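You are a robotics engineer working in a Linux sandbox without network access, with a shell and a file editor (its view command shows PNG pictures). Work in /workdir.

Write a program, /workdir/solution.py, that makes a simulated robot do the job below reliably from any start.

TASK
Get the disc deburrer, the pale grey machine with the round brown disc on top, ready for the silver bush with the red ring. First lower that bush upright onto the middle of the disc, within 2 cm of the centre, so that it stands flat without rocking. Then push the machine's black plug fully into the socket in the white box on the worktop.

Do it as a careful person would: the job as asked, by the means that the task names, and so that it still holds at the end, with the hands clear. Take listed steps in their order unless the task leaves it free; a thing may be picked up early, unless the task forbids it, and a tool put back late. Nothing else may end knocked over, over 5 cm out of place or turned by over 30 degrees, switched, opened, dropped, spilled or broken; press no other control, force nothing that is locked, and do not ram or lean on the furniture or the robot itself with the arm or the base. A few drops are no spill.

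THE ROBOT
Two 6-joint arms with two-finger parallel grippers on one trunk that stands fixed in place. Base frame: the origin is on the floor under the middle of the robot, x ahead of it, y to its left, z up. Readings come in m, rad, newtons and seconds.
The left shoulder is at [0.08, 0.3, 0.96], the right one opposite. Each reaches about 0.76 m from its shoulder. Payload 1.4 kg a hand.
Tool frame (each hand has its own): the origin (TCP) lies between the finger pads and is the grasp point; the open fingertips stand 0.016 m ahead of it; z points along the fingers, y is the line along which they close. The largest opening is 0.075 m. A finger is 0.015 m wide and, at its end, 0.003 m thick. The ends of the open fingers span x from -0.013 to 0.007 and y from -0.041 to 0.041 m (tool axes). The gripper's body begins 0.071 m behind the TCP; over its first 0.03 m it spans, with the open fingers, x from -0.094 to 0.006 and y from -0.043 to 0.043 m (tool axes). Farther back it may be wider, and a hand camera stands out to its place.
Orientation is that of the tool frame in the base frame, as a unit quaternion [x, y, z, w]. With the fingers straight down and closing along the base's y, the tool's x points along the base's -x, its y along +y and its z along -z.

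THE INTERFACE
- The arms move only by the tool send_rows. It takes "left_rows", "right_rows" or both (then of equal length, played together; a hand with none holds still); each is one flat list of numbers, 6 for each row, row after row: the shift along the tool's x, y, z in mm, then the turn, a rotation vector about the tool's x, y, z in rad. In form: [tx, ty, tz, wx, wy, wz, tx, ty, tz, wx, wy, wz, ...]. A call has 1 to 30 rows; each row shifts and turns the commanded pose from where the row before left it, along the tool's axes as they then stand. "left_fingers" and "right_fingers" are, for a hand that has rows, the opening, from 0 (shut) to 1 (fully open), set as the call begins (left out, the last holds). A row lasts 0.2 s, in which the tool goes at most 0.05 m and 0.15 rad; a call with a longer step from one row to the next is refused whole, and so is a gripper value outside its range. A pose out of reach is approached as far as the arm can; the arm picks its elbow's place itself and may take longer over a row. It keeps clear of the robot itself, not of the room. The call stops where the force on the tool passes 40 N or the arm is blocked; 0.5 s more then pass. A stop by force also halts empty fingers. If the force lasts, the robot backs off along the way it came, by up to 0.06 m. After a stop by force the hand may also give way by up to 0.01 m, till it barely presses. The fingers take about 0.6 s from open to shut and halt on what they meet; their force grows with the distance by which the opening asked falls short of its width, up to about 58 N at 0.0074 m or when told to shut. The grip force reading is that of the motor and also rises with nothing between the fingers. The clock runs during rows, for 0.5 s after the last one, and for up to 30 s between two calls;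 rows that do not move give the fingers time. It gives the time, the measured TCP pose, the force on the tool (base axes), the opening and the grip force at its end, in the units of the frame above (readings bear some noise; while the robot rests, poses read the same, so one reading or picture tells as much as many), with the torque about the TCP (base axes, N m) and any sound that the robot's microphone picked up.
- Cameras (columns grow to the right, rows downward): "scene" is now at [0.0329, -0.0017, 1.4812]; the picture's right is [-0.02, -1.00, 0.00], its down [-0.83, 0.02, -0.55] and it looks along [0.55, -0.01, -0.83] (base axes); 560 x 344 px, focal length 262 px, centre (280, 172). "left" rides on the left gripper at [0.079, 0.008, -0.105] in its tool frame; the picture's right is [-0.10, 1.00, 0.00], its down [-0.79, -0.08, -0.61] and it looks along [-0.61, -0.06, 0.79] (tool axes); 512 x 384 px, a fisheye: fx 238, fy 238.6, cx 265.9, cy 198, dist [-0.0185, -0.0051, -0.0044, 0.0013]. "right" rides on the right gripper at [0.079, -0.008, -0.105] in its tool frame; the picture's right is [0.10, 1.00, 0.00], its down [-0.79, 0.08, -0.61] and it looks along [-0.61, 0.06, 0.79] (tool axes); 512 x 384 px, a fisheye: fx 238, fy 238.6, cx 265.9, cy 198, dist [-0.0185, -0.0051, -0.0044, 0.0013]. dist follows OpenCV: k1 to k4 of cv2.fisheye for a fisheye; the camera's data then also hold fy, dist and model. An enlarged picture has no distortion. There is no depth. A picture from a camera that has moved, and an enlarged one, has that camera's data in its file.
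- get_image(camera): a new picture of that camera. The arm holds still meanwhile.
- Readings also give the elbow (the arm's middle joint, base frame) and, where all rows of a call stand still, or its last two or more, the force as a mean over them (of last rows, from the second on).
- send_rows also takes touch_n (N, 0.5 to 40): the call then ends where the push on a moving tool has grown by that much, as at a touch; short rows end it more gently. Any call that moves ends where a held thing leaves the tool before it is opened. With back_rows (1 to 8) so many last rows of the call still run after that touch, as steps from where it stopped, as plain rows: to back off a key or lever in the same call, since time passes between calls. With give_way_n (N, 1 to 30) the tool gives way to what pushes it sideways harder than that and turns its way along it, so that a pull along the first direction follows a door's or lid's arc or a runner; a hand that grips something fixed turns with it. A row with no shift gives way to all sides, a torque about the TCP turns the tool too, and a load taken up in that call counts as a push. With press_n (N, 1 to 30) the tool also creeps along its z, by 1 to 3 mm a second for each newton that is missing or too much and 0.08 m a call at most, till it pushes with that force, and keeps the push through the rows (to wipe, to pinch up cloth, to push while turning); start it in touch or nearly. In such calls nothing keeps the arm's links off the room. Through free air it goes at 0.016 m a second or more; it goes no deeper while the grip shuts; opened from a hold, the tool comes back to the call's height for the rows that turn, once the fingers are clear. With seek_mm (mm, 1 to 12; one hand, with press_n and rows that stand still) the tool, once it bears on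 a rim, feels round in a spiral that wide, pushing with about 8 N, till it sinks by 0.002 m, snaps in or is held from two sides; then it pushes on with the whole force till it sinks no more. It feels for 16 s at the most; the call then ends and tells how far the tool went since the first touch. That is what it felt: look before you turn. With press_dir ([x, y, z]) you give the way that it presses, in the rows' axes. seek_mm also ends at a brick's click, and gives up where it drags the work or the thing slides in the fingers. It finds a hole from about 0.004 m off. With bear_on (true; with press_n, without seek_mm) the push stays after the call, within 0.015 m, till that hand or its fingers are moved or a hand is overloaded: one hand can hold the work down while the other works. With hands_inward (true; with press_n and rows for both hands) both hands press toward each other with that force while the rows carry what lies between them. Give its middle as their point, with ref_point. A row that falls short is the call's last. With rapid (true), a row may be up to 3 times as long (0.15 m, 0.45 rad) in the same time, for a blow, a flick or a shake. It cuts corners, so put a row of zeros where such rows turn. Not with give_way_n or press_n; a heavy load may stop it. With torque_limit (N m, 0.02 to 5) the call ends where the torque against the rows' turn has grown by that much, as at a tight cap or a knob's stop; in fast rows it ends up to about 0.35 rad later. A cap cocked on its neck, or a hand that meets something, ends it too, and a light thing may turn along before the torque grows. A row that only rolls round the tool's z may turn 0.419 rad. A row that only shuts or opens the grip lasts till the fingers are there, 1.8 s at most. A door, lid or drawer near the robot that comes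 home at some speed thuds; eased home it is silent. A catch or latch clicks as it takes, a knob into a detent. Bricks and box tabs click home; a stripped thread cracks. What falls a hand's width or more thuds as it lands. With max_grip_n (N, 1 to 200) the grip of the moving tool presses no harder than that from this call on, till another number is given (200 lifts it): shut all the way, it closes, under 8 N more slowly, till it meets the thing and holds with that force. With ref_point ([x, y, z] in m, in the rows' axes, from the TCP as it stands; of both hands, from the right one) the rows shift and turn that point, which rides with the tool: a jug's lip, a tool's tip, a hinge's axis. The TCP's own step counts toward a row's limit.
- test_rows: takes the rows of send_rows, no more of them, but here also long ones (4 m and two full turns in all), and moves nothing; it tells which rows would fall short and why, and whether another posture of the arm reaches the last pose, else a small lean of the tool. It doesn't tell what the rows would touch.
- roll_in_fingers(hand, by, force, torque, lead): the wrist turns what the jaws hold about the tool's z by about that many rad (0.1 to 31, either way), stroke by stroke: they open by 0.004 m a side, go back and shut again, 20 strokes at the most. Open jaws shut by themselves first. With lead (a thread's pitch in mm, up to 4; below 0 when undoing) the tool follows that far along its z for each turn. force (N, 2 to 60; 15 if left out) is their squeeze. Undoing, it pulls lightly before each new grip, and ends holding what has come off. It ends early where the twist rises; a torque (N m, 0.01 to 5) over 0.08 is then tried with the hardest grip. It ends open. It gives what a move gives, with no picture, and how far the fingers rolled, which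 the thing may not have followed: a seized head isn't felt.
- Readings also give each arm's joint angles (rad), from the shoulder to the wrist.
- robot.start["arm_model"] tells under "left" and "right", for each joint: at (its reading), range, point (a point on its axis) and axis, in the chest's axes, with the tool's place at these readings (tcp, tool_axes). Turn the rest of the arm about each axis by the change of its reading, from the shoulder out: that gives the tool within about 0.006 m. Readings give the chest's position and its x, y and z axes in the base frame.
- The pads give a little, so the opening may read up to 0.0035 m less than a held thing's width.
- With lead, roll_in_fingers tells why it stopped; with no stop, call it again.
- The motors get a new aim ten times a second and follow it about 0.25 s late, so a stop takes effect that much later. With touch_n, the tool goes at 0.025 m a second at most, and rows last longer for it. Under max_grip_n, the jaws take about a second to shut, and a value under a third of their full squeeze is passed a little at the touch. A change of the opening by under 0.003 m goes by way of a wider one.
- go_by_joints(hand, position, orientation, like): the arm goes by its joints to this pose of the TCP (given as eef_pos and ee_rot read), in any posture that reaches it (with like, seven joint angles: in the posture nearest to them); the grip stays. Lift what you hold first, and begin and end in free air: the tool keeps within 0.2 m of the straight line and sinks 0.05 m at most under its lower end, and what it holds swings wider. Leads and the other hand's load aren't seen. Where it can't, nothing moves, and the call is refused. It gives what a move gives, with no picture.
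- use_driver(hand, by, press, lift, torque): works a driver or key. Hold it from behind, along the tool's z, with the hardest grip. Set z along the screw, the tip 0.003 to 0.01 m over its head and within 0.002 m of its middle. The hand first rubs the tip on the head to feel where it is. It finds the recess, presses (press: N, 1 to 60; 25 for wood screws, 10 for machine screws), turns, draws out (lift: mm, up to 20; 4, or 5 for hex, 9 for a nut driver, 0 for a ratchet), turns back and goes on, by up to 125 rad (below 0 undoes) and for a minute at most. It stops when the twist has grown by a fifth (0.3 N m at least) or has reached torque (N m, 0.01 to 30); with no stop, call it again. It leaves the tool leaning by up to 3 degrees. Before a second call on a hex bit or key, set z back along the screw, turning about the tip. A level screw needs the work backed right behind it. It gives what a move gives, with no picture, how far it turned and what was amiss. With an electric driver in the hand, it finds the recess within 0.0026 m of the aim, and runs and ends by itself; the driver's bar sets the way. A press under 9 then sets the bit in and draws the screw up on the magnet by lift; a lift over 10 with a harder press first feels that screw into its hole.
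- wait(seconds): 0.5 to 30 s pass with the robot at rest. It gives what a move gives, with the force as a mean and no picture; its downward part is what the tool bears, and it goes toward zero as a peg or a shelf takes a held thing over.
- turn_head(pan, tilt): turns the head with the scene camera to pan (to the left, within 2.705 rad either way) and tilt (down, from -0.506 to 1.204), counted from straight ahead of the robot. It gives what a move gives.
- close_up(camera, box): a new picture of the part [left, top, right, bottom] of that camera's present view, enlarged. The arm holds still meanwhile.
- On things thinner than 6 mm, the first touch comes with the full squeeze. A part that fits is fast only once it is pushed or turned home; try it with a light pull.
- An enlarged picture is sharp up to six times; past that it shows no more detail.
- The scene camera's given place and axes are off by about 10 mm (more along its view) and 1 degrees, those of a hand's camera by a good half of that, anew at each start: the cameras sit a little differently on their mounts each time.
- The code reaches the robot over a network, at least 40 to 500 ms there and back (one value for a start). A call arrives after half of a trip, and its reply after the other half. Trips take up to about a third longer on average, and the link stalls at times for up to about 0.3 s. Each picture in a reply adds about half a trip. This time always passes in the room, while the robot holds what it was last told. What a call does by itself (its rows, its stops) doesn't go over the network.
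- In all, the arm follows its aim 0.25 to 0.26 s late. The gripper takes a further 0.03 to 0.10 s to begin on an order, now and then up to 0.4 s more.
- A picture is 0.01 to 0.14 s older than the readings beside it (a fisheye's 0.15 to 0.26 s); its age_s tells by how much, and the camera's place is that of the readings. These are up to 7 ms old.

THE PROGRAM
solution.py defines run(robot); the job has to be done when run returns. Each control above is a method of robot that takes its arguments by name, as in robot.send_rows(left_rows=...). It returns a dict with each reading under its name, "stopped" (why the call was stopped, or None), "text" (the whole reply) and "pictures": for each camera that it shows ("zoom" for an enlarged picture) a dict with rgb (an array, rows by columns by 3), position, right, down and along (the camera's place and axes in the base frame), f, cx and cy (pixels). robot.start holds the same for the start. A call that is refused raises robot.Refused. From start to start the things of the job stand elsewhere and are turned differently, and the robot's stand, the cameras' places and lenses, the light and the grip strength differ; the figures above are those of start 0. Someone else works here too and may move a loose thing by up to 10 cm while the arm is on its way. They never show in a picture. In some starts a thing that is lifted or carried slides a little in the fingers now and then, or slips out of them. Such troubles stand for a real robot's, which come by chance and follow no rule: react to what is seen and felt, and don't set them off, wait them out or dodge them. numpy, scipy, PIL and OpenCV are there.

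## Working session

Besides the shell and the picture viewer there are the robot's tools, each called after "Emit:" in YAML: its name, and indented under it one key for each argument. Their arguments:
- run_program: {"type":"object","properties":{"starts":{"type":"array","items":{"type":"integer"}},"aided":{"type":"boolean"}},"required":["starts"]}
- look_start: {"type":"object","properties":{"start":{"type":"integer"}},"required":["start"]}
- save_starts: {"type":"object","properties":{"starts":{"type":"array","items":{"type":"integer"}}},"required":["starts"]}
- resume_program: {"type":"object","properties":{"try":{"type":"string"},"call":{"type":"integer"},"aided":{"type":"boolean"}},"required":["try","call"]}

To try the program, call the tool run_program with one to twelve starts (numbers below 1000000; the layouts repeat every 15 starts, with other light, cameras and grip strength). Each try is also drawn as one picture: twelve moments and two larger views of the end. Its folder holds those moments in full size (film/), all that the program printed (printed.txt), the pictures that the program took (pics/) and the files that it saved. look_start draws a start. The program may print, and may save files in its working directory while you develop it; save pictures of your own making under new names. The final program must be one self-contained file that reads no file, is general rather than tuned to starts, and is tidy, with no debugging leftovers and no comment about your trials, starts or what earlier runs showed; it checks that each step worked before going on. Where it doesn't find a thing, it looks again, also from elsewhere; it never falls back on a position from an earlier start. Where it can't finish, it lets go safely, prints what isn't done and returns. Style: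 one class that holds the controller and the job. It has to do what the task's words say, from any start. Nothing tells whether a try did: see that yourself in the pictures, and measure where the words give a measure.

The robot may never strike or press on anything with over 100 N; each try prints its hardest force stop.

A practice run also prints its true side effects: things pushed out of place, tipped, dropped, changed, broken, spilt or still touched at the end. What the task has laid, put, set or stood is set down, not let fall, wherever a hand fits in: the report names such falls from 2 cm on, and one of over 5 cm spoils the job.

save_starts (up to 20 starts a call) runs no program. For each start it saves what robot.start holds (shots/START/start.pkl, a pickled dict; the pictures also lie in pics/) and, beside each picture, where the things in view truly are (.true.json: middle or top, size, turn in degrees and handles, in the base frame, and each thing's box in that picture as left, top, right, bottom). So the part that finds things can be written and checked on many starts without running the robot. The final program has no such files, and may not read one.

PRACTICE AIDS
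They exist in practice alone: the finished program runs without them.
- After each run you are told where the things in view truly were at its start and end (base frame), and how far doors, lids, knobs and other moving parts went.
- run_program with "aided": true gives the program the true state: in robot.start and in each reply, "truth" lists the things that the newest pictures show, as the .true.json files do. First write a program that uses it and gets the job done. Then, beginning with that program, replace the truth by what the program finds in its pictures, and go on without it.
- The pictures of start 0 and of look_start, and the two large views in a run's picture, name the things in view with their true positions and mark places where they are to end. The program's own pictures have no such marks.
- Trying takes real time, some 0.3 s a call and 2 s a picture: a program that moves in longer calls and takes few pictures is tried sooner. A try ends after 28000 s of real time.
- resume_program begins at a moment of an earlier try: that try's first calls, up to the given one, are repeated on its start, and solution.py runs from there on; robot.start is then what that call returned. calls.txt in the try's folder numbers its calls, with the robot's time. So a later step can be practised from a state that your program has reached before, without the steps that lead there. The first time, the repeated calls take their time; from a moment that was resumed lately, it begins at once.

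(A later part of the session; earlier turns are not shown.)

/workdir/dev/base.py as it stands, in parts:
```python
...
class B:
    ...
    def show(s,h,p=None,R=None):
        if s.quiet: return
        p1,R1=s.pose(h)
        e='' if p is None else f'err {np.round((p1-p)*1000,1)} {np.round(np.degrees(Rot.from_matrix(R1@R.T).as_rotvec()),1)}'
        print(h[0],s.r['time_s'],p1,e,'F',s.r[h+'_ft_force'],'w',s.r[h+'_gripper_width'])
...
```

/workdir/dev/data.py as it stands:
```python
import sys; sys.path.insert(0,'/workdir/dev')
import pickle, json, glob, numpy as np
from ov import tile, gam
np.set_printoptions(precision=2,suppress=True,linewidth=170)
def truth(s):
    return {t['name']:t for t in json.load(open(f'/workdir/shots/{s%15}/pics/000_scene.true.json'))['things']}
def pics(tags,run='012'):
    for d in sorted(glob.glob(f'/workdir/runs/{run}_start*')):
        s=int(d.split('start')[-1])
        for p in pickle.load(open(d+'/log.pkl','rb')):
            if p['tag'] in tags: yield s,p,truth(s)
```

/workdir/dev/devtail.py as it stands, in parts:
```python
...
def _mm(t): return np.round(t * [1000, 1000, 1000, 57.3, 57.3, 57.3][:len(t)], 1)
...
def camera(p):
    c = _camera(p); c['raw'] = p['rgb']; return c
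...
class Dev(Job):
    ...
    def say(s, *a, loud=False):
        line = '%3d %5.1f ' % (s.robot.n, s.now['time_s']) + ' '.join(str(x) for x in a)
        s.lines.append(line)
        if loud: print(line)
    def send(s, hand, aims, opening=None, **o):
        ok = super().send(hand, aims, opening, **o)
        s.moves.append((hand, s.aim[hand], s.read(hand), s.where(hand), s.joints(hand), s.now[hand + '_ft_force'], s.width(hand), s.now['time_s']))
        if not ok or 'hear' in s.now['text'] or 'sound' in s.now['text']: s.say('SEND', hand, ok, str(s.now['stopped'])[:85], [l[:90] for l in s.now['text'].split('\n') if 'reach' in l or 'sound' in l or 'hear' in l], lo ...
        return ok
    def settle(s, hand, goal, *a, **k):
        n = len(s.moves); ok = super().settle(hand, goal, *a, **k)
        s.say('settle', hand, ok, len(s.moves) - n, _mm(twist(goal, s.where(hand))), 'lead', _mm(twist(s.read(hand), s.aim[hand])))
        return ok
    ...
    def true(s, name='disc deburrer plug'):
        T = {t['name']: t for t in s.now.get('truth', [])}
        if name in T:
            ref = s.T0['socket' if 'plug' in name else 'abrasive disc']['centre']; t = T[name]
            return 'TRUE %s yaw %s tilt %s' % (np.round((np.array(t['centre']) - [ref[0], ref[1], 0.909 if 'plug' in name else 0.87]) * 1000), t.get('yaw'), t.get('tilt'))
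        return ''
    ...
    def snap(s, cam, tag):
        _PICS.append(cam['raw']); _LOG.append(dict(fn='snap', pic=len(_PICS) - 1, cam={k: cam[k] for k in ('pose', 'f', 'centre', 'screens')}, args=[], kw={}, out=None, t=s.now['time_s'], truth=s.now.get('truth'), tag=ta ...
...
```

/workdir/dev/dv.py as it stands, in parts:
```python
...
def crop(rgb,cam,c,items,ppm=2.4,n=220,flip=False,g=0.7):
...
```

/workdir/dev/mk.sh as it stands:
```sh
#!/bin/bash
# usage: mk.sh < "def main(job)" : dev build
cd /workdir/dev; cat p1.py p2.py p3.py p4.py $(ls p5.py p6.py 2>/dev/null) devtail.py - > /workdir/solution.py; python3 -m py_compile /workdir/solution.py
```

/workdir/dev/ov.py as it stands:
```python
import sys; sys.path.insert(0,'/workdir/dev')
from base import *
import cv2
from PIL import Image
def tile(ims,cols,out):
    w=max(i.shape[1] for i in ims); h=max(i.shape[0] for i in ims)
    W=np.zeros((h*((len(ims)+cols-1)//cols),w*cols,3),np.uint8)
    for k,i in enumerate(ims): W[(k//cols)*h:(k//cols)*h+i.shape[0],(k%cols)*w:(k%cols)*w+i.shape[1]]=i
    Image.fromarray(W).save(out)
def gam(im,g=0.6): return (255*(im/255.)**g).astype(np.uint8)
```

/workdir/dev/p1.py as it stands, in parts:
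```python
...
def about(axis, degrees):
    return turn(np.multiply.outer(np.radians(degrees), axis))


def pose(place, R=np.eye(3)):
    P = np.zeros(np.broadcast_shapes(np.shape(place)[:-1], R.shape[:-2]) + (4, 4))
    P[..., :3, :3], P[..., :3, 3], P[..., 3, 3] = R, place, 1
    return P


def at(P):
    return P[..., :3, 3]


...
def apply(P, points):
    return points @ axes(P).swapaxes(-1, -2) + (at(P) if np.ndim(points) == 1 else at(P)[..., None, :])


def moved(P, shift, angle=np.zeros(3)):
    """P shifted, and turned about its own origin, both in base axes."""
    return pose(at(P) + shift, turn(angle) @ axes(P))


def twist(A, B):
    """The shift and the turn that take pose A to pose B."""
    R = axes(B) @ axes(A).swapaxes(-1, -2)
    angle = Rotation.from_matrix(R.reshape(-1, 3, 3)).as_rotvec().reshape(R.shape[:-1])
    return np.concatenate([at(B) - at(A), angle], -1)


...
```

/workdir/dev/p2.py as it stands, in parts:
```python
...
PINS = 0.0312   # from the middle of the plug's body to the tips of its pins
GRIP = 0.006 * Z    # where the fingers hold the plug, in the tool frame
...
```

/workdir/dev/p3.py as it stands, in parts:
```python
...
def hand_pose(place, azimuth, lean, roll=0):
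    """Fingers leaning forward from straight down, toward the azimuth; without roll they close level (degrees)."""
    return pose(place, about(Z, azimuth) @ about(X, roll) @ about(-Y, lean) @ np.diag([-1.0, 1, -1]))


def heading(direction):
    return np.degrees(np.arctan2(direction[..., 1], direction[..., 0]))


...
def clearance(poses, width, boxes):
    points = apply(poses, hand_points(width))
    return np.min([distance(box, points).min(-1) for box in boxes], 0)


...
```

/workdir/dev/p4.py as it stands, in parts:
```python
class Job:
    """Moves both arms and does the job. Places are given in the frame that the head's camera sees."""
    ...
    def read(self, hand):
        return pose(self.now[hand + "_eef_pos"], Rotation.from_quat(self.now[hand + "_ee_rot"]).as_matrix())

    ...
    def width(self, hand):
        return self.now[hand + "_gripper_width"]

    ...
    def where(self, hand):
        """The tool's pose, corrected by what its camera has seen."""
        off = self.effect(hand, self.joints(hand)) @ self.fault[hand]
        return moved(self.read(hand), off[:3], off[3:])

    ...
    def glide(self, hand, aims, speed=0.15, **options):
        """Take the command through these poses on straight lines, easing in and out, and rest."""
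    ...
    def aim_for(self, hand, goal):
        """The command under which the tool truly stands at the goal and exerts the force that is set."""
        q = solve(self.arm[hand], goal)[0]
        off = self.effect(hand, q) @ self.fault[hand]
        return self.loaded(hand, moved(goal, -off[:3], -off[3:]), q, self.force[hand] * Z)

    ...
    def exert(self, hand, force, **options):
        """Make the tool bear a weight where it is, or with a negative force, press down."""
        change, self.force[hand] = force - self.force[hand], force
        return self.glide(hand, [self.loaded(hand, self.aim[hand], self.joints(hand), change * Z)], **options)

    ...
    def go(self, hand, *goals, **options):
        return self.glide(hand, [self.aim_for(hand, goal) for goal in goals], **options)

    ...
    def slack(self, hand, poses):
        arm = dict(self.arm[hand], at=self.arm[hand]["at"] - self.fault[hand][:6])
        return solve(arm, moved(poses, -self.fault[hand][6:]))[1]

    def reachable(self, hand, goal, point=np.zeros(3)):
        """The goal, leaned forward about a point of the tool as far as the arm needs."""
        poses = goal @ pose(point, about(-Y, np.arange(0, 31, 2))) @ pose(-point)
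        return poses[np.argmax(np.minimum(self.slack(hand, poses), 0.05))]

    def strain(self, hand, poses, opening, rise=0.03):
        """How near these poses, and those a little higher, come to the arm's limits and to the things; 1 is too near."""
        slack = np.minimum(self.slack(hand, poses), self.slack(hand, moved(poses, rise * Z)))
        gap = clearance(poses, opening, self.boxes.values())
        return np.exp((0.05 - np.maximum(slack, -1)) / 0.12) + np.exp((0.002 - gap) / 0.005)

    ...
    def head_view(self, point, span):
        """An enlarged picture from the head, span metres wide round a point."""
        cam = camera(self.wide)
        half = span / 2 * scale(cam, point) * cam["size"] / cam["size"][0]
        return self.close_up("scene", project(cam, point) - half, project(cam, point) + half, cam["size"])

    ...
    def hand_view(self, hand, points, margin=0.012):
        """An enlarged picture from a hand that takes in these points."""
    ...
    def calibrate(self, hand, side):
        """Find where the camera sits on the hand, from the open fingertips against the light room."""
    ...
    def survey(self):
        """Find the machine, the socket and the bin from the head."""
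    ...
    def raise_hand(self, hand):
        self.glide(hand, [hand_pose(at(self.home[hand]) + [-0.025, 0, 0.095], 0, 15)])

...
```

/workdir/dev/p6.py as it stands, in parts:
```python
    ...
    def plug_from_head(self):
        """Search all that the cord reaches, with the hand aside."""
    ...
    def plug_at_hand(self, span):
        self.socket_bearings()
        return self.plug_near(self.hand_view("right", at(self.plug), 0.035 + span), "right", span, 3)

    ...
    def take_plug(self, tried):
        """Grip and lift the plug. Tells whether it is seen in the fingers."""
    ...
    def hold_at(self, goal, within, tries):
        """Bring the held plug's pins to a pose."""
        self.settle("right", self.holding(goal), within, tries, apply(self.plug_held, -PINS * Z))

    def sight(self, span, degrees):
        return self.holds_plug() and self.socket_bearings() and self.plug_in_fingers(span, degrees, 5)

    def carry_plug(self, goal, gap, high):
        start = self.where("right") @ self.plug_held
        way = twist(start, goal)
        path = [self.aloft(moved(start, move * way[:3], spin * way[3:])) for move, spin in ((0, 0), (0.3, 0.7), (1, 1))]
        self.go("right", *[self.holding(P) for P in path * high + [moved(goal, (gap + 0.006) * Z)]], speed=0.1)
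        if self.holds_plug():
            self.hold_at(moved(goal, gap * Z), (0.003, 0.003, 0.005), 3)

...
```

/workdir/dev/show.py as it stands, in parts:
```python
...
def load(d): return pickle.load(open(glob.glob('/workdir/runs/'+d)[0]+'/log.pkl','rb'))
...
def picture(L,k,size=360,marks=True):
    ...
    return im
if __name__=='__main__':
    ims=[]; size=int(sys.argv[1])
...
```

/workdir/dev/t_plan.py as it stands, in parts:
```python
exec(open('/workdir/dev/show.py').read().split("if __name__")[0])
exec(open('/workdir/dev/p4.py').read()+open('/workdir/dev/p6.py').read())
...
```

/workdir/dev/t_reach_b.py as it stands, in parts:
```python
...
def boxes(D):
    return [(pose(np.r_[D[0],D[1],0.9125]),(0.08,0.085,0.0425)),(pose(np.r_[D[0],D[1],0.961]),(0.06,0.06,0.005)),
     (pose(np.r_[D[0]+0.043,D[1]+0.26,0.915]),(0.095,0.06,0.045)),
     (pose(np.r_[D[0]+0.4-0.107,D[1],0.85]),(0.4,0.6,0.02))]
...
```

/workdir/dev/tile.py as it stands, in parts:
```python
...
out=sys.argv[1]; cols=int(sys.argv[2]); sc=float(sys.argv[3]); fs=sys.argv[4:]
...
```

View /workdir/dev/t.png

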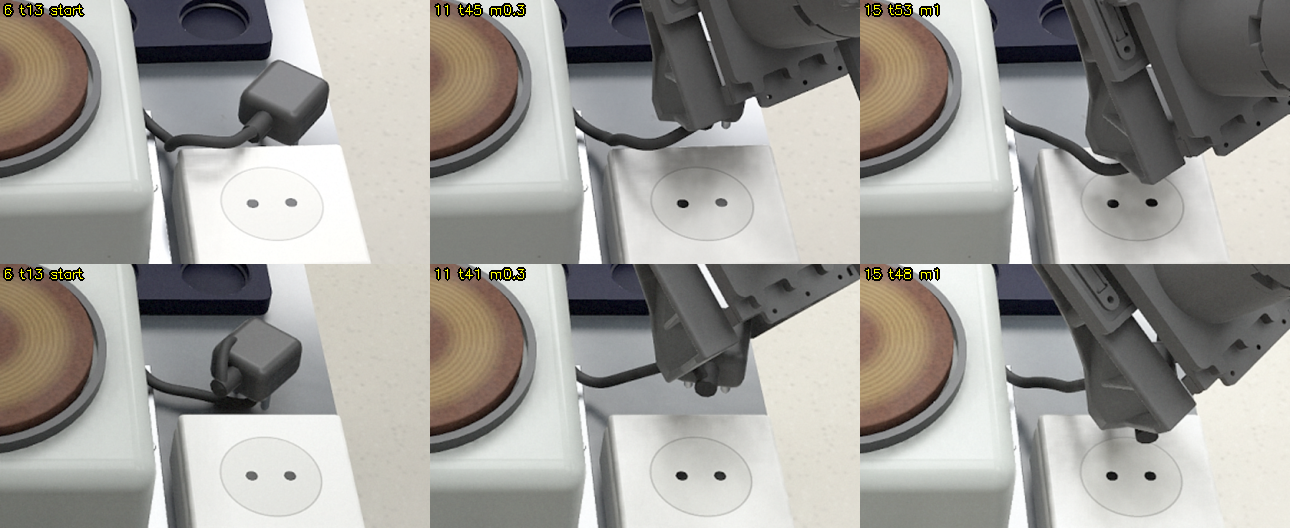

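```bash
cd /workdir/dev
ls ../runs | tr '\n' ' '; cat dv.py; python3 - <<'EOF'
import pickle
L=pickle.load(open('/workdir/runs/012_start0/log.pkl','rb'))
print(type(L), L.keys() if isinstance(L,dict) else [ (e.keys() if isinstance(e,dict) else type(e)) for e in L[:2]])
EOF
grep -v settle ../runs/029_start11/lines.txt | cut -c1-170
```

```text
002_start1 003_start0 004_start1 004_start10 004_start11 004_start12 004_start2 004_start3 004_start4 004_start5 004_start6 004_start7 004_start8 004_start9 005_start4 006_start4 007_start4 008_start4 009_start4 010_start4 011_start14 012_start15 012_start16 012_start17 012_start20 012_start21 012_start23 012_start24 012_start26 012_start28 012_start29 013_start44 013_start7 013_start8 014_start0 014_start10 014_start13 015_start10 016_start10 017_start10 017_start4 017_start8 018_start4 019_start4 020_start4 021_start4 022_start12 022_start25 022_start6 023_start12 024_start12 024_start13 024_start6 025_start6 026_start13 027_start13 028_start11 028_start5 028_start8 028_start9 029_start11 030_start5 030_start8 import pickle, sys, time
exec(open('/workdir/dev/p1.py').read()); exec(open('/workdir/dev/p2.py').read()); exec(open('/workdir/dev/p3.py').read())
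from ov import tile, gam
from data import truth, pics
np.set_printoptions(precision=2,suppress=True,linewidth=170)
def crop(rgb,cam,c,items,ppm=2.4,n=220,flip=False,g=0.7):
    u=project(cam,c); k=ppm*1000/scale(cam,c)
    M=np.array([[k,0,0],[0,k,0]],float)*(-1 if flip else 1); M[:,2]=n/2-M[:,:2]@u
    im=gam(cv2.warpAffine(rgb,M,(n,n),flags=cv2.INTER_CUBIC),g)
    for shape,P,col in items:
        _,uv,_,_,_,w,_=seen_as(cam,shape,P)
        for q in uv[w>0]@M[:,:2].T+M[:,2]:
            cv2.circle(im,tuple(int(round(x*16)) for x in q),10,col,-1,cv2.LINE_AA,4)
    return im
def yaw(P): return np.degrees(np.arctan2(P[1,0],P[0,0]))
def tune(keys,items,shape,sigma,rounds=3,step=0.0008,reach=0.0015,steps={},**kw):
    """items: [cam,P]"""
    def ev(keep=False):
        tot=0
        for it in items:
            f=fit(it[0],shape,it[1],sigma,reach,prior=it[2] if len(it)>2 else None,**kw); tot+=f['score']
            if keep: it[1]=f['pose']
        return tot/len(items)
    best=ev(True)
    for r in range(rounds):
        for k in keys:
            for d in(1,-1):
                d*=steps.get(k,step)/2**r; mv=False
                while True:
                    G[k]+=d; s=ev()
                    if s>best+3e-4: best=ev(True); mv=True
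                    else: G[k]-=d; break
                if mv: break
        print('%.3f'%best,{k:round(G[k]*1000,2) for k in keys},flush=True)
 10  14.2 bearings right True 0.63 1.00 [-25.1  -2.5  -4.5   1.6   3.3  -2.5]
 11  14.2 plug head 0.60 0.62 w12 [103.3  26.4 -16.9] yaw -145 tilt 8 TRUE [109.  26. -18.] yaw -148.0 tilt 0
 12  14.2 plug head2 0.69 0.76 w21 [106.7  25.7 -16.7] yaw -148 tilt 5 TRUE [109.  26. -18.] yaw -148.0 tilt 0
 12  14.2 plan D e 122 70 55 -10 cost 1.03 future 0.84 strain 0.93 next nan
 15  24.6 bearings right True 0.72 0.88 [ 0.6  2.1 -1.7 -0.1  0.1 -0.1]
 16  24.6 plug hover 0.61 0.57 w10 [108.2  23.  -17.8] yaw -148 tilt 3 TRUE [109.  26. -18.] yaw -148.0 tilt 0
 22  38.1 at TRUE [109.  26. -18.] yaw -148.0 tilt 0
 24  40.6 width 0.0556 TRUE [107.  26. -17.] yaw -148.0 tilt 1
 26  42.8 plug lifted 0.74 0.82 w24 [107.8  24.8  -6.8] yaw -142 tilt 14 TRUE [106.  26.  -7.] yaw -141.0 tilt 13
 26  42.8 held [ 4.   0.6 13.1] axis [ 545.2 -833.5  -90.1] 0.0528
 26  42.8 put 60.0
 31  55.5 bearings right True 0.77 0.98 [-2.2  2.5 -3.   0.4  0.4 -0.2]
 32  55.5 plug turned 0.75 0.76 w16 [ 85.  -13.6 -11.9] yaw 149 tilt 1 TRUE [ 86. -12. -11.] yaw 151.0 tilt 1
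 32  55.5 held [ 3.9  0.5 12.6] axis [ 534.9 -840.4  -87.1] 0.0528
 34  61.5 stand TRUE [ 85. -16. -17.] yaw 151.0 tilt 1
 35  63.4 open TRUE [116.  -5. -18.] yaw -168.0 tilt 17
 36  65.6 up TRUE [118.  25. -19.] yaw -149.0 tilt 43
 37  65.6 bearings right True 0.81 0.97 [ 0.1 -1.3  2.5 -0.1 -0.3 -0. ]
 38  65.6 plug left 0.52 0.42 w-0 [ 63.3 -32.1 -15.9] yaw 89 tilt 16 TRUE [118.  25. -19.] yaw -149.0 tilt 43
 38  65.6 end TRUE [118.  25. -19.] yaw -149.0 tilt 43Traceback (most recent call last):
  File "<stdin>", line 2, in <module>
FileNotFoundError: [Errno 2] No such file or directory: '/workdir/runs/012_start0/log.pkl'
```

```bash
cd /workdir/dev; cat data.py | head -40; cat tile.py | head -20; grep -n "def tile" -A8 ov.py; python3 - <<'EOF'
import pickle
L=pickle.load(open('/workdir/runs/004_start5/out.pkl','rb')); print(type(L), L.keys() if isinstance(L,dict) else len(L))
L=pickle.load(open('/workdir/runs/012_start15/log.pkl','rb')); print(type(L), L.keys() if isinstance(L,dict) else len(L))
EOF
```

```text
import sys; sys.path.insert(0,'/workdir/dev')
import pickle, json, glob, numpy as np
from ov import tile, gam
np.set_printoptions(precision=2,suppress=True,linewidth=170)
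def truth(s):
    return {t['name']:t for t in json.load(open(f'/workdir/shots/{s%15}/pics/000_scene.true.json'))['things']}
def pics(tags,run='012'):
    for d in sorted(glob.glob(f'/workdir/runs/{run}_start*')):
        s=int(d.split('start')[-1])
        for p in pickle.load(open(d+'/log.pkl','rb')):
            if p['tag'] in tags: yield s,p,truth(s)
import sys
from PIL import Image
out=sys.argv[1]; cols=int(sys.argv[2]); sc=float(sys.argv[3]); fs=sys.argv[4:]
ims=[Image.open(f).convert('RGB') for f in fs]
ims=[i.resize((int(i.width*sc),int(i.height*sc)),Image.BICUBIC) if sc!=1 else i for i in ims]
w=max(i.width for i in ims); h=max(i.height for i in ims)
rows=(len(ims)+cols-1)//cols
W=Image.new('RGB',(w*cols,h*rows))
from PIL import ImageDraw
for k,i in enumerate(ims):
    ImageDraw.Draw(i).text((3,3),'/'.join(fs[k].split('/')[-3:]).replace('/pics',''),fill=(255,255,0))
    W.paste(i,((k%cols)*w,(k//cols)*h))
W.save(out)
5:def tile(ims,cols,out):
6-    w=max(i.shape[1] for i in ims); h=max(i.shape[0] for i in ims)
7-    W=np.zeros((h*((len(ims)+cols-1)//cols),w*cols,3),np.uint8)
8-    for k,i in enumerate(ims): W[(k//cols)*h:(k//cols)*h+i.shape[0],(k%cols)*w:(k%cols)*w+i.shape[1]]=i
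9-    Image.fromarray(W).save(out)
10-def gam(im,g=0.6): return (255*(im/255.)**g).astype(np.uint8)
<class 'dict'> dict_keys(['truth', 'scene', 'red-ringed short bush', 'abrasive disc', 'disc deburrer plug'])
<class 'list'> 9
```

```bash
cd /workdir/dev; python3 - <<'EOF'
exec(open('/workdir/dev/show.py').read().split("if __name__")[0])
got={}
for s in range(1,13):
    L=pickle.load(open(f'/workdir/runs/004_start{s}/out.pkl','rb')); p=L['disc deburrer plug']
    got[s]=p if 'rgb' in p else None
    if s==1: print(type(p), p.keys() if isinstance(p,dict) else p)
for s,p,t in pics(['plug']):
    got[s%15]=p.get('pic',p)
print(sorted(got))
ims=[]
for s in sorted(got):
    p=got[s]; cam=camera(p); T=truth(s); c=np.array(T['socket']['centre'])+[0.075,0.01,0]
    im=crop(p['rgb'],cam,c,[],ppm=1.6,n=250); cv2.putText(im,str(s),(3,18),0,0.7,(255,0,0),2); ims.append(im)
tile(ims,5,'/workdir/dev/t.png')
EOF
```

```text
<class 'dict'> dict_keys(['position', 'right', 'down', 'along', 'f', 'cx', 'cy', 'age_s', 'rgb'])
[0, 1, 2, 3, 4, 5, 6, 7, 8, 9, 10, 11, 12, 13, 14]
```

View /workdir/dev/t.png

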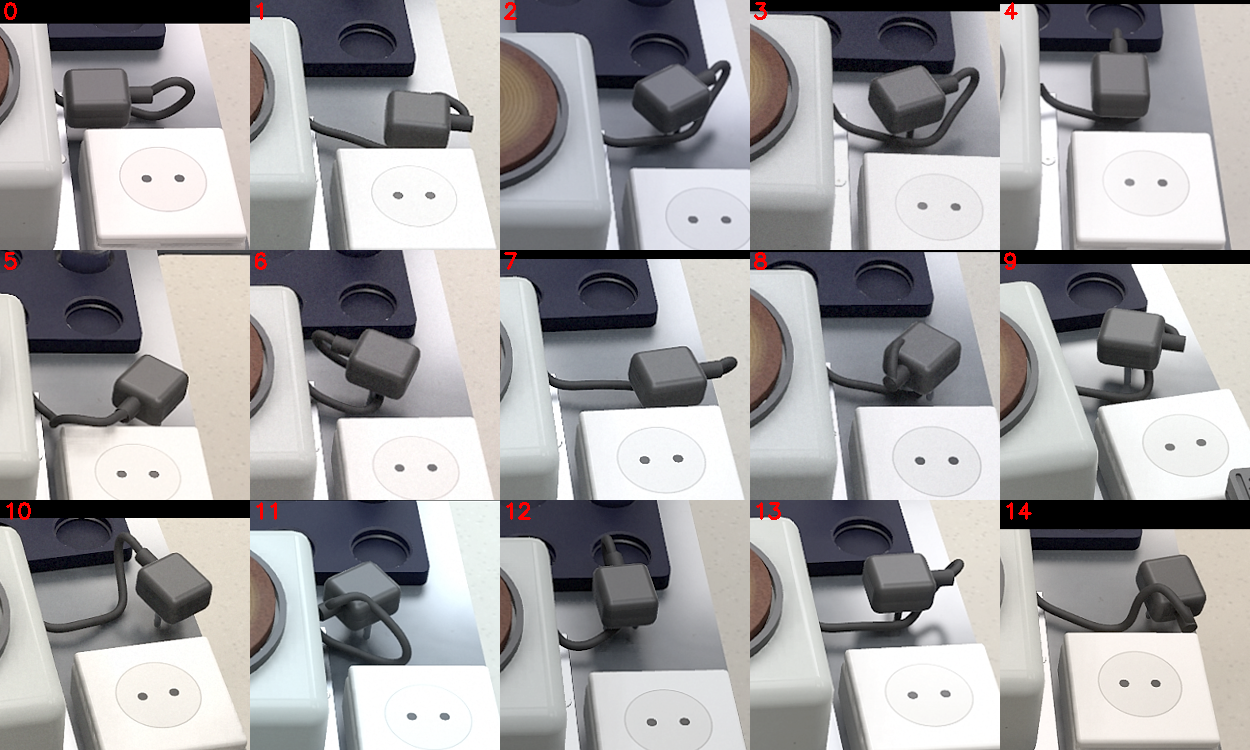

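```bash
cd /workdir/dev; cat > exp8.py <<'EOF'
# site: pins x,y (mm), on plate?, exit
SITES = {141: (14, -22, 1, 55), 137: (18, -8, 1, 50), 122: (78, 24, 0, 65), -167: (20, -4, 1, -65), -117: (72, -8, 0, -75), -99: (16, -6, 1, -40)}
def prospects(self, held):
    azimuths, leans = np.arange(-60, 111, 5), np.arange(10, 76, 5)
    fingers = inv(held)[:, :3, 2]
    lean = np.degrees(np.arctan2(norm(fingers[:, :2], axis=1), -fingers[:, 2]))
    azimuth = (heading(fingers) + self.site_e + 90 + 180) % 360 - 180
    costs = self.strain("right", hand_pose(at(self.site) + 0.003 * Z, azimuths[:, None], leans) @ pose(-GRIP), 0.055, 0.01)
    i, j = np.round((azimuth + 60) / 5).astype(int) + 1, np.round((lean - 10) / 5).astype(int) + 1
    costs = np.pad(costs, ((1, 1), (1, 1)), constant_values=99)
    cost = costs[i.clip(0, len(azimuths) + 1), j.clip(0, len(leans) + 1)]
    return cost, np.nan * cost
Dev.prospects = prospects
def main(job):
    job.survey(); job.raise_hand('right'); job.calibrate('right',-1); job.plug_from_head()
    e0 = (job.T0['disc deburrer plug']['yaw'] - 90 + 180) % 360 - 180
    x, y, plate, e = SITES[min(SITES, key=lambda k: abs(k - e0))]
    job.site_e, job.site = e, job.socket @ pose([x / 1000, y / 1000, PINS - 0.039 * (1 - plate)], about(Z, 90 + e))
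    if not job.take_plug([]): return
    job.carry_plug(job.site, 0.010, bool(plate))
    job.tag = 'turned'; job.sight(0.006, 20)
    job.hold_at(moved(job.site, 0.002 * Z), (0.003, 0.003, 0.003), 3)
    job.exert("right", -1.5, speed=0.03)
    job.say('stand', job.true(), loud=True)
    job.fingers('right',0.072); job.say('open',job.true(),loud=True)
    job.force['right']=0.; job.go('right',job.reachable('right',moved(job.where('right'),0.05*Z)),speed=0.06); job.say('up',job.true(),loud=True)
    job.go("right", hand_pose(at(job.socket) + [-0.08, -0.15, 0.12], 45, 45))
    job.now.update(job.robot.wait(seconds=10))
    job.snap(job.head_view(at(job.socket)+[0.05,0.02,0],0.22),'end'); job.say('end',job.true(),loud=True)
EOF
bash mk.sh < exp8.py
```

```text
(no output)
```

Emit:
run_program:
  starts: [5,11,44]
  aided: true

```text
start 5: the program ran to its end; ended at 78 s after 38 calls; force stops 0; side effects: deburrer plug was not pressed home; picture: runs/031_start5/film.png
truly, at the start (base frame, m): red-ringed short bush middle [0.561, 0.119, 0.899], turned -80.0 degrees; abrasive disc middle [0.647, 0.0, 0.961], turned to 0.0 degrees (shut 0.0, open 360.0); disc deburrer plug middle [0.688, -0.166, 0.891], turned -129.0 degrees; socket middle [0.607, -0.147, 0.898], turned 90.0 degrees; reject bin middle [0.69, 0.26, 0.915], turned 90.0 degrees; disc deburrer cord middle [0.665, -0.113, 0.901]; suction head middle [0.645, -0.53, 0.89], turned 90.0 degrees; vent button middle [0.645, -0.53, 0.922], slid to -0.0 (shut 0.0, open 0.003)
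truly, at the end (base frame, m): red-ringed short bush middle [0.561, 0.119, 0.899], turned -80.0 degrees; abrasive disc middle [0.647, 0.0, 0.961], turned to 0.0 degrees (shut 0.0, open 360.0); disc deburrer plug middle [0.676, -0.187, 0.891], turned -145.0 degrees; socket middle [0.607, -0.147, 0.898], turned 90.0 degrees; disc deburrer cord middle [0.666, -0.12, 0.903]; reject bin middle [0.69, 0.26, 0.915], turned 90.0 degrees; suction head middle [0.645, -0.53, 0.89], turned 90.0 degrees; machined bush middle [0.85, -0.142, 0.902], turned 90.0 degrees; finished part carrier middle [0.85, -0.11, 0.876], turned 90.0 degrees; square cover plate middle [0.926, -0.31, 0.871], turned 86.0 degrees; machined bush middle [0.918, -0.142, 0.902], turned 90.0 degrees
truly, parts that move: abrasive disc turns from 0 (shut) to 360 (open) degrees: 0 at the start, 0 to 0 on the way, 0 at the end; vent button slides from 0 (shut) to 3 (open) mm: -0 at the start, -0 to -0 on the way, -0 at the end
 12  13.5 plan B e 141 45 60 10 cost 1.25 future 0.08 strain 1.79 next nan
 24  37.6 width 0.0392 TRUE [ 80. -17. -17.] yaw -135.0 tilt 10
 33  57.6 stand TRUE [ 13. -22.  22.] yaw 145.0 tilt 1
 34  59.4 open TRUE [ 69. -40. -18.] yaw -145.0 tilt 7
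 35  61.7 up TRUE [ 69. -40. -18.] yaw -145.0 tilt 7
 38  77.0 end TRUE [ 69. -40. -18.] yaw -145.0 tilt 7

start 11: the program ran to its end; ended at 81 s after 40 calls; force stops 0; side effects: none; picture: runs/031_start11/film.png
truly, at the start (base frame, m): red-ringed short bush middle [0.511, 0.219, 0.899], turned 3.0 degrees; abrasive disc middle [0.597, 0.0, 0.961], turned to 0.0 degrees (shut 0.0, open 360.0); disc deburrer plug middle [0.666, -0.121, 0.891], turned -148.0 degrees; socket middle [0.557, -0.147, 0.898], turned 90.0 degrees; reject bin middle [0.64, 0.26, 0.915], turned 90.0 degrees; suction head middle [0.595, -0.53, 0.89], turned 90.0 degrees; disc deburrer cord middle [0.642, -0.119, 0.892]; vent button middle [0.595, -0.53, 0.922], slid to -0.0 (shut 0.0, open 0.003); machined bush middle [0.8, -0.142, 0.902], turned 90.0 degrees; finished part carrier middle [0.8, -0.11, 0.876], turned 90.0 degrees
truly, at the end (base frame, m): red-ringed short bush middle [0.511, 0.219, 0.899], turned 3.0 degrees; abrasive disc middle [0.597, 0.0, 0.961], turned to 0.0 degrees (shut 0.0, open 360.0); disc deburrer plug middle [0.669, -0.116, 0.89], turned -157.0 degrees; socket middle [0.557, -0.147, 0.898], turned 90.0 degrees; reject bin middle [0.64, 0.26, 0.915], turned 90.0 degrees; disc deburrer cord middle [0.635, -0.119, 0.897]; suction head middle [0.595, -0.53, 0.89], turned 90.0 degrees; machined bush middle [0.8, -0.142, 0.902], turned 90.0 degrees; finished part carrier middle [0.8, -0.11, 0.876], turned 90.0 degrees; square cover plate middle [0.876, -0.31, 0.871], turned 86.0 degrees; machined bush middle [0.868, -0.142, 0.902], turned 90.0 degrees; square cover plate middle [0.878, -0.415, 0.871], turned 91.0 degrees
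truly, parts that move: abrasive disc turns from 0 (shut) to 360 (open) degrees: 0 at the start, 0 to 0 on the way, 0 at the end; vent button slides from 0 (shut) to 3 (open) mm: -0 at the start, -0 to -0 on the way, -0 at the end; parts scale tare button slides from 0 (shut) to 2 (open) mm: -0 at the start, -0 to -0 on the way, -0 at the end
 12  14.2 plan D e 122 75 60 -10 cost 0.83 future 1.83 strain 1.04 next nan
 25  41.7 width 0.0539 TRUE [107.  26. -17.] yaw -148.0 tilt 5
 35  61.0 stand TRUE [ 79.  20. -13.] yaw 156.0 tilt 3
 36  62.9 open TRUE [112.  31. -19.] yaw -157.0 tilt 43
 37  65.6 up TRUE [112.  31. -19.] yaw -157.0 tilt 43
 40  80.1 end TRUE [112.  31. -19.] yaw -157.0 tilt 43

start 44: the program ran to its end; ended at 63 s after 32 calls; force stops 0; side effects: deburrer plug was not pressed home; picture: runs/031_start44/film.png
truly, at the start (base frame, m): red-ringed short bush middle [0.5, 0.163, 0.899], turned 71.0 degrees; abrasive disc middle [0.547, 0.0, 0.961], turned to 0.0 degrees (shut 0.0, open 360.0); disc deburrer plug middle [0.594, -0.179, 0.891], turned -77.0 degrees; socket middle [0.507, -0.147, 0.898], turned 90.0 degrees; disc deburrer cord middle [0.583, -0.143, 0.89]; suction head middle [0.545, -0.53, 0.89], turned 90.0 degrees; vent button middle [0.545, -0.53, 0.922], slid to -0.0 (shut 0.0, open 0.003); reject bin middle [0.59, 0.26, 0.915], turned 90.0 degrees; machined bush middle [0.75, -0.142, 0.902], turned 90.0 degrees; finished part carrier middle [0.75, -0.11, 0.876], turned 90.0 degrees; square cover plate middle [0.826, -0.31, 0.871], turned 86.0 degrees; square cover plate middle [0.828, -0.415, 0.871], turned 91.0 degrees; black nest plate middle [0.449, -0.737, 0.8], turned 90.0 degrees; machined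 bush middle [0.818, -0.142, 0.902], turned 90.0 degrees
truly, at the end (base frame, m): red-ringed short bush middle [0.5, 0.163, 0.899], turned 71.0 degrees; abrasive disc middle [0.547, 0.0, 0.961], turned to 0.0 degrees (shut 0.0, open 360.0); disc deburrer plug middle [0.603, -0.205, 0.881], turned -113.0 degrees; socket middle [0.507, -0.147, 0.898], turned 90.0 degrees; disc deburrer cord middle [0.579, -0.146, 0.886]; reject bin middle [0.59, 0.26, 0.915], turned 90.0 degrees; suction head middle [0.545, -0.53, 0.89], turned 90.0 degrees; machined bush middle [0.75, -0.142, 0.902], turned 90.0 degrees; finished part carrier middle [0.75, -0.11, 0.876], turned 90.0 degrees; square cover plate middle [0.826, -0.31, 0.871], turned 86.0 degrees; machined bush middle [0.818, -0.142, 0.902], turned 90.0 degrees; square cover plate middle [0.828, -0.415, 0.871], turned 91.0 degrees
truly, parts that move: abrasive disc turns from 0 (shut) to 360 (open) degrees: 0 at the start, 0 to 0 on the way, 0 at the end; vent button slides from 0 (shut) to 3 (open) mm: -0 at the start, -0 to -0 on the way, -0 at the end
 12  10.7 plan D e -167 -30 35 10 cost 0.45 future 0.05 strain 0.07 next nan
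 20  27.6 width 0.0518 TRUE [ 93. -32. -18.] yaw -83.0 tilt 14
 23  36.0 SEND right False stopped in row 19 (right hand): the held thing left the tool; the commanded pose is n []
 27  45.5 stand TRUE [ 96. -58. -28.] yaw -113.0 tilt 41
 28  47.5 open TRUE [ 96. -58. -28.] yaw -113.0 tilt 41
 29  49.9 up TRUE [ 96. -58. -28.] yaw -113.0 tilt 41
 32  63.1 end TRUE [ 96. -58. -28.] yaw -113.0 tilt 41
```

```bash
cd /workdir/dev
python3 - <<'EOF'
exec(open('/workdir/dev/show.py').read().split("if __name__")[0])
ims=[]
for d in ('031_start5','031_start11','031_start44'):
    L=load(d); ks=[]
    for e in L['log']:
        if (e['fn']=='find_plug' and e['tag'] in('lifted','turned')) or (e['fn']=='snap' and e['tag'] in ('end','at')): ks.append(e['pic'])
    ims+=[picture(L,k,320,False) for k in ks]+[np.zeros((240,320,3),np.uint8)]*(4-len(ks))
tile(ims,4,'/workdir/dev/t.png')
EOF
python3 - <<'EOF'
import pickle,numpy as np
np.set_printoptions(precision=3,suppress=True)
s=pickle.load(open('/workdir/shots/0/start.pkl','rb'))['arm_model']['right']
for k in s: print(k,np.array(s[k]).tolist() if k in('tcp',) else np.round(np.array(s[k],float),3).tolist())
EOF
```

```text
at [-0.004, 0.467, 0.0, 1.63, 1.046, 1.569, -0.005]
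range [[-2.583, 3.019], [-1.536, 2.059], [0.0, 0.0], [0.035, 3.054], [-1.536, 1.536], [0.035, 3.107], [-2.059, 2.059]]
point [[0.06, -0.3, -0.041], [0.08, -0.3, 0.0], [0.08, -0.3, 0.0], [0.199, -0.301, 0.236], [0.441, -0.302, 0.165], [0.48, -0.302, 0.091], [0.441, -0.302, 0.055]]
axis [[0.0, 0.0, 1.0], [0.004, 1.0, 0.0], [0.0, 0.0, 0.0], [0.004, 1.0, 0.0], [0.004, 1.0, 0.0], [-1.0, 0.004, 0.001], [-0.001, 0.002, -1.0]]
slides [0.0, 0.0, 0.0, 0.0, 0.0, 0.0, 0.0]
tcp [0.3966, -0.3013, -0.0755]
tool_axes [[-1.0, -0.001, 0.001], [-0.001, 1.0, 0.002], [-0.001, 0.002, -1.0]]
```

View /workdir/dev/t.png

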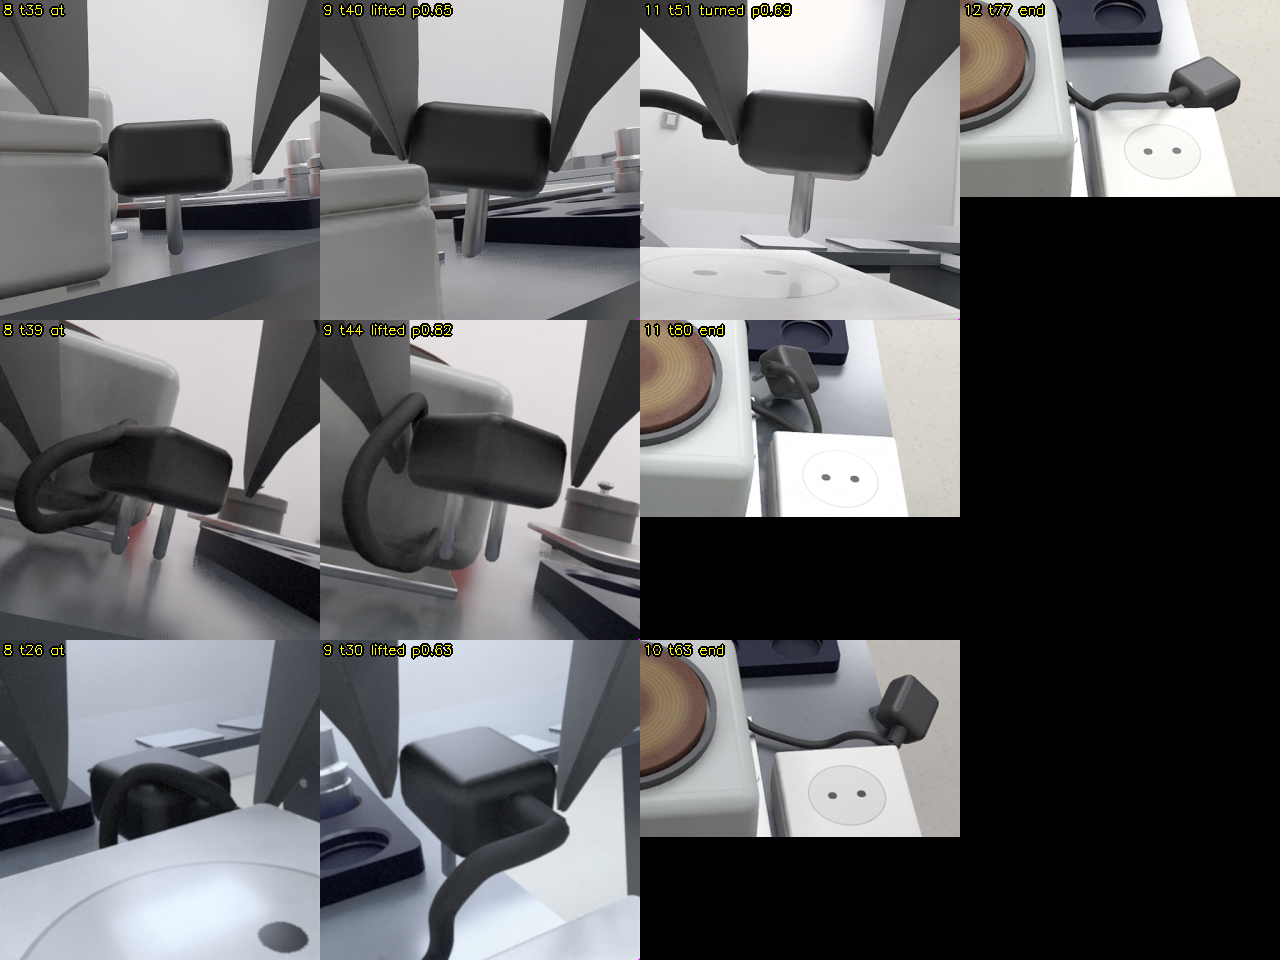

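```bash
cd /workdir/dev
cat > t_gen.py <<'EOF'
exec(open('/workdir/dev/show.py').read().split("if __name__")[0])
exec(open('/workdir/dev/p4.py').read())
lay=[(75,30,-91),(73,-13,-99),(109,7,-55),(94,12,-65),(89,9,-1),(81,-19,141),(95,7,64),(72,-16,-78),(85,-5,137),(103,2,-117),(92,-35,24),(109,26,122),(114,11,6),(106,-4,-87),(87,-32,193)]
def layout(k):
    d={1:'028_start5',5:'028_start5',13:'024_start13',8:'028_start8',10:'028_start8',14:'028_start8',9:'028_start9'}.get(k,'028_start11')
    job=Job.__new__(Job); job.__dict__.update(load(d)['state']); x,y,e=lay[k]
    job.plug=job.socket@pose([x/1000,y/1000,-0.0078],about(Z,90+e)); job.boxes['bush']=(job.machine@pose(0.029*Z),(0.018,0.018,0.029))
    return job,e
if __name__=='__main__':
  for k in map(int,sys.argv[1:]):
    job,e=layout(k); print('layout',k,lay[k],'socket',np.round(at(job.socket),2))
    for al in (0,35,48,58,90,-35,-48,-58,-90):
        if abs(e-al-13)>150 or al*e<0: continue
        kind=0 if al==0 else 2 if abs(al)==90 else 1
        leans=np.arange(-30,71,5); op=[0.052,0.066,0.054][kind]
        G_=hand_pose(0.003*Z,-90-al,leans); G_=moved(G_,0.014*(kind==2)*-(about(Z,-90-al)@X))@pose(-0.003*Z)
        seat=job.socket@pose((PINS-0.004)*Z,about(Z,90))@G_
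        sl=np.minimum(job.slack('right',seat),job.slack('right',moved(seat,0.012*Z))); gp=clearance(moved(seat,-0.008*Z),op,job.boxes.values())
        okS=(sl>0.02)&(gp>0)
        rolls=np.arange(-40,41,5); yaws=np.arange(-20,21,10)*(kind!=1); yaws=np.unique(yaws)
        ax=about(Z,-90-al)@X
        M=pose(0*Z,about(Z,yaws)[:,None]@about(ax,rolls))
        H=job.plug@M[:,:,None]@G_
        sl=np.minimum(job.slack('right',H),job.slack('right',moved(H,0.01*Z))); gp=clearance(H,op,job.boxes.values())
        ok=(sl>0.02)&(gp>0); mis=np.hypot(yaws[:,None],rolls)[:,:,None]+0*ok
        best=np.where(ok,mis,99).min((0,1))
        print('  a%4d '%al,' '.join(('%2d'%b if b<99 else ' .')+('*' if s else ' ') for b,s in zip(best,okS)))
  print('  lean  ',' '.join('%-3d'%l for l in leans))
EOF
time OMP_NUM_THREADS=1 python3 t_gen.py 0 1 5 8 9 11 13 14 7
```

```text
layout 0 (75, 30, -91) socket [ 0.54 -0.15  0.91]
  a   0   .   .   .   .   .   .   .   .   .   .   .   .*  .*  .*  .*  .*  .*  .*  .*  .*  .*
  a -35   .   .   .   .   .   .   .   .   .   .   .   .*  .*  .*  .*  .*  .*  .*  .*  .*  .*
  a -48   .   .   .   .   .   .   .   .   .   .   .   .*  .*  .*  .*  .*  .*  .*  .*  .*  .*
  a -58   .   .   .   .   .   .   .   .   .   .   .   .*  .*  .*  .*  .*  .*  .*  .*  .*  .*
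  a -90   .   .   .   .   .   .   .   .   .   .   .  36  18  18  18  18  22* 20* 20*  .*  .*
layout 1 (73, -13, -99) socket [ 0.61 -0.14  0.91]
  a   0   .   .   .   .   .   .   .   .   .   .   .   .   .   .*  .*  .*  .*  .*  .*  .*  .*
  a -35   .   .   .   .   .   .   .   .   .   .   .   .   .   .*  .*  .*  .*  .*  .*  .*  .*
  a -48   .   .   .   .   .   .   .   .   .   .   .   .   .   .   .*  .*  .*  .*  .*  .*  .*
  a -58   .   .   .   .   .   .   .   .   .   .   .   .   .   .   .*  .*  .*  .*  .*  .*  .*
  a -90   .   .   .   .   .   .   .   .   .   .   .   .   .  31  11   0   5   5  18   .   . 
layout 5 (81, -19, 141) socket [ 0.61 -0.14  0.91]
  a   0   .   .   .   .   .   .   .   .   .   .   .   .   .   .*  .*  .*  .*  .*  .*  .*  .*
  a  35   .   .   .   .   .   .   .   .   .   .   .   .   .   .   .   .   .   .   .   .   . 
  a  48   .   .   .   .   .   .   .   .   .   .   .   .   .   .   .   .   .   .   .   .   . 
  a  58   .   .   .   .   .   .   .   .   .   .   .   .   .   .   .   .   .   .   .   .   . 
  a  90   .   .   .   .   .   .   .   .   .   .   .   .   .   .   .  20  20  18  18   .   . 
layout 8 (85, -5, 137) socket [ 0.5  -0.13  0.92]
  a   0   .   .   .   .   .   .   .   .   .*  .*  .*  .*  .* 28*  .*  .*  .*  .*  .*  .*  .*
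  a  35   .   .   .   .   .   .   .   .   .*  .*  .*  .*  .*  .*  .*  .*  .   .   .   .   . 
  a  48   .   .   .   .   .   .   .   .*  .*  .*  .*  .*  .*  .*  .*  .*  .   .   .   .   . 
  a  58   .   .   .   .   .   .   .   .*  .*  .*  .*  .*  .*  .*  0*  0*  5*  5   5   .   . 
  a  90   .*  .*  .*  .*  .*  .*  .*  .*  .  10   5   0   0   0   0   0   5   5   5   .   . 
layout 9 (103, 2, -117) socket [ 0.54 -0.26  0.91]
  a   0  18  22  22  22  22  20  26  26  31   .   .*  .*  .*  .*  .*  .*  .*  .*  .*  .*  .*
  a -35   .   .   .   .   .   .   .  25  25   .   .*  .*  .*  .*  .*  .*  .*  .*  .*  .*  .*
  a -48   .   .   .   .  35  35   .   .   .   .  25*  .*  .*  .*  .*  .*  .*  .*  .*  .*  .*
  a -58   .   .   .   .   .   .   .   .  30  25  25   .*  .*  .*  .*  .*  .*  .*  .*  .*  .*
  a -90   .   .   .   .   .   .   .  40  36  31  26  20  14  11  14  18  20   .   .   .   . 
layout 11 (109, 26, 122) socket [ 0.54 -0.15  0.91]
  a   0   .   .   .   .   .   .   .   .   .  35  35  36* 36* 36* 40* 40* 40* 40*  .*  .*  .*
  a  35   .   .   .   .   .   .   .   .   .   .   .   .   .*  .* 25* 25*  .   .   .   .   . 
  a  48   .   .   .   .   .   .   .   .   .   .   .   .   .   .   .* 15* 15  10  10   .   . 
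  a  58   .   .   .   .   .   .   .   .   .   .   .   .   .   .   .   .   5   0   0   .   . 
  a  90   .*  .*  .   .   .   .   .   .   .   .   .   .   .  32   5   5  10  10  10   .   . 
layout 13 (106, -4, -87) socket [ 0.61 -0.21  0.89]
  a   0  36  36  36  36  36  36  35   .   .   .   .   .   .*  .*  .*  .*  .*  .*  .*  .*  .*
  a -35   .   .   .   .   .   .   .   .   .   .   .   .   .*  .*  .*  .*  .*  .*  .*  .*  .*
  a -48   .   .   .   .   .   .   .   .   .   .   .  35   .   .*  .*  .*  .*  .*  .*  .*  .*
  a -58   .   .   .   .   .   .   .   .   .   .   .   .  35  30*  .*  .*  .*  .*  .*  .*  .*
  a -90   .   .   .   .   .   .   .   .   .   .   .   .  40  32  22   0   0  14   .   .   . 
layout 14 (87, -32, 193) socket [ 0.5  -0.13  0.92]
  a  35   .   .   .   .   .   .   .   .   .*  .*  .*  .*  .*  .*  .*  .*  .   .   .   .   . 
  a  48   .   .   .   .   .   .   .   .*  .*  .*  .*  .*  .*  .*  .*  .*  .   .   .   .   . 
  a  58   .   .   .   .   .   .   .   .*  .*  .*  .*  .*  .*  .*  .*  .*  .*  .   .   .   . 
  a  90   .*  .*  .*  .* 18* 14* 14* 14* 14  14  14  14  14  14  14  14  14  14  14   .   . 
layout 7 (72, -16, -78) socket [ 0.54 -0.15  0.91]
  a   0   .   .   .   .   .   .   .   .   .   .   .   .*  .*  .*  .*  .*  .*  .*  .*  .*  .*
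  a -35   .   .   .   .   .   .   .   .   .   .   .   .*  .*  .*  .*  .*  .*  .*  .*  .*  .*
  a -48   .   .   .   .   .   .   .   .  30  25  20  15* 10* 10*  .*  .*  .*  .*  .*  .*  .*
  a -58   .   .   .   .   .   .   .   .   .  30  25  15* 10*  0*  0*  0*  0*  0*  0*  .*  .*
  a -90   .   .   .   .   .   .   .   .   .  40  32  18   5  10  10  10  10*  5* 10*  .*  .*
  lean   -30 -25 -20 -15 -10 -5  0   5   10  15  20  25  30  35  40  45  50  55  60  65  70 
real	0m9.452s
user	0m9.087s
sys	0m0.284s
```

```bash
cd /workdir/dev; cat > exp9.py <<'EOF'
def main(job):
    job.survey(); job.raise_hand('right'); job.calibrate('right',-1); job.plug_from_head()
    H='right'; tip=np.array([0.005,0,0.016]); LEAN=50; A0,A1=50,-10; F=7
    def P(az): return hand_pose(apply(job.plug,0.012*Z),az,LEAN)@pose(-tip)
    def st(t): job.say(t,'tip',_mm(apply(job.where(H),tip)-at(job.socket)),'w %.3f'%job.width(H),job.now['right_ft_force'],job.true(),loud=True)
    job.go(H,job.reachable(H,moved(P(A0),0.06*Z)),job.reachable(H,moved(P(A0),0.03*Z)),opening=0.026)
    job.tag='hover'; job.plug_at_hand(0.016)
    job.settle(H,moved(P(A0),0.012*Z),(0.002,0.002,0.005),3,tip); job.settle(H,moved(P(A0),0.003*Z),(0.0015,0.0015,0.003),3,tip); st('above')
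    base=job.plug.copy()
    job.glide(H,[moved(job.aim[H],-0.005*Z)],0.02); job.exert(H,-F,speed=0.04); st('pressed')
    off=twist(job.aim_for(H,P(A0)),job.aim[H])
    def sweep(a,b):
        aims=[moved(job.aim_for(H,P(az)),off[:3],off[3:]) for az in np.linspace(a,b,13)[1:]]
        job.send(H,aims+aims[-1:])
    sweep(A0,(A0+A1)/2); st('half'); sweep((A0+A1)/2,A1); st('turned')
    job.snap(job.hand_view(H,at(job.plug),0.06),'turned')
    job.fingers(H,0.0); st('shut')
    sweep(A1,(A0+A1)/2); st('half back'); sweep((A0+A1)/2,A0); st('back')
    job.snap(job.hand_view(H,at(job.plug),0.06),'back')
    job.fingers(H,0.026); st('spread')
    job.snap(job.hand_view(H,at(job.plug),0.06),'spread')
EOF
bash mk.sh < exp9.py
```

```text
(no output)
```

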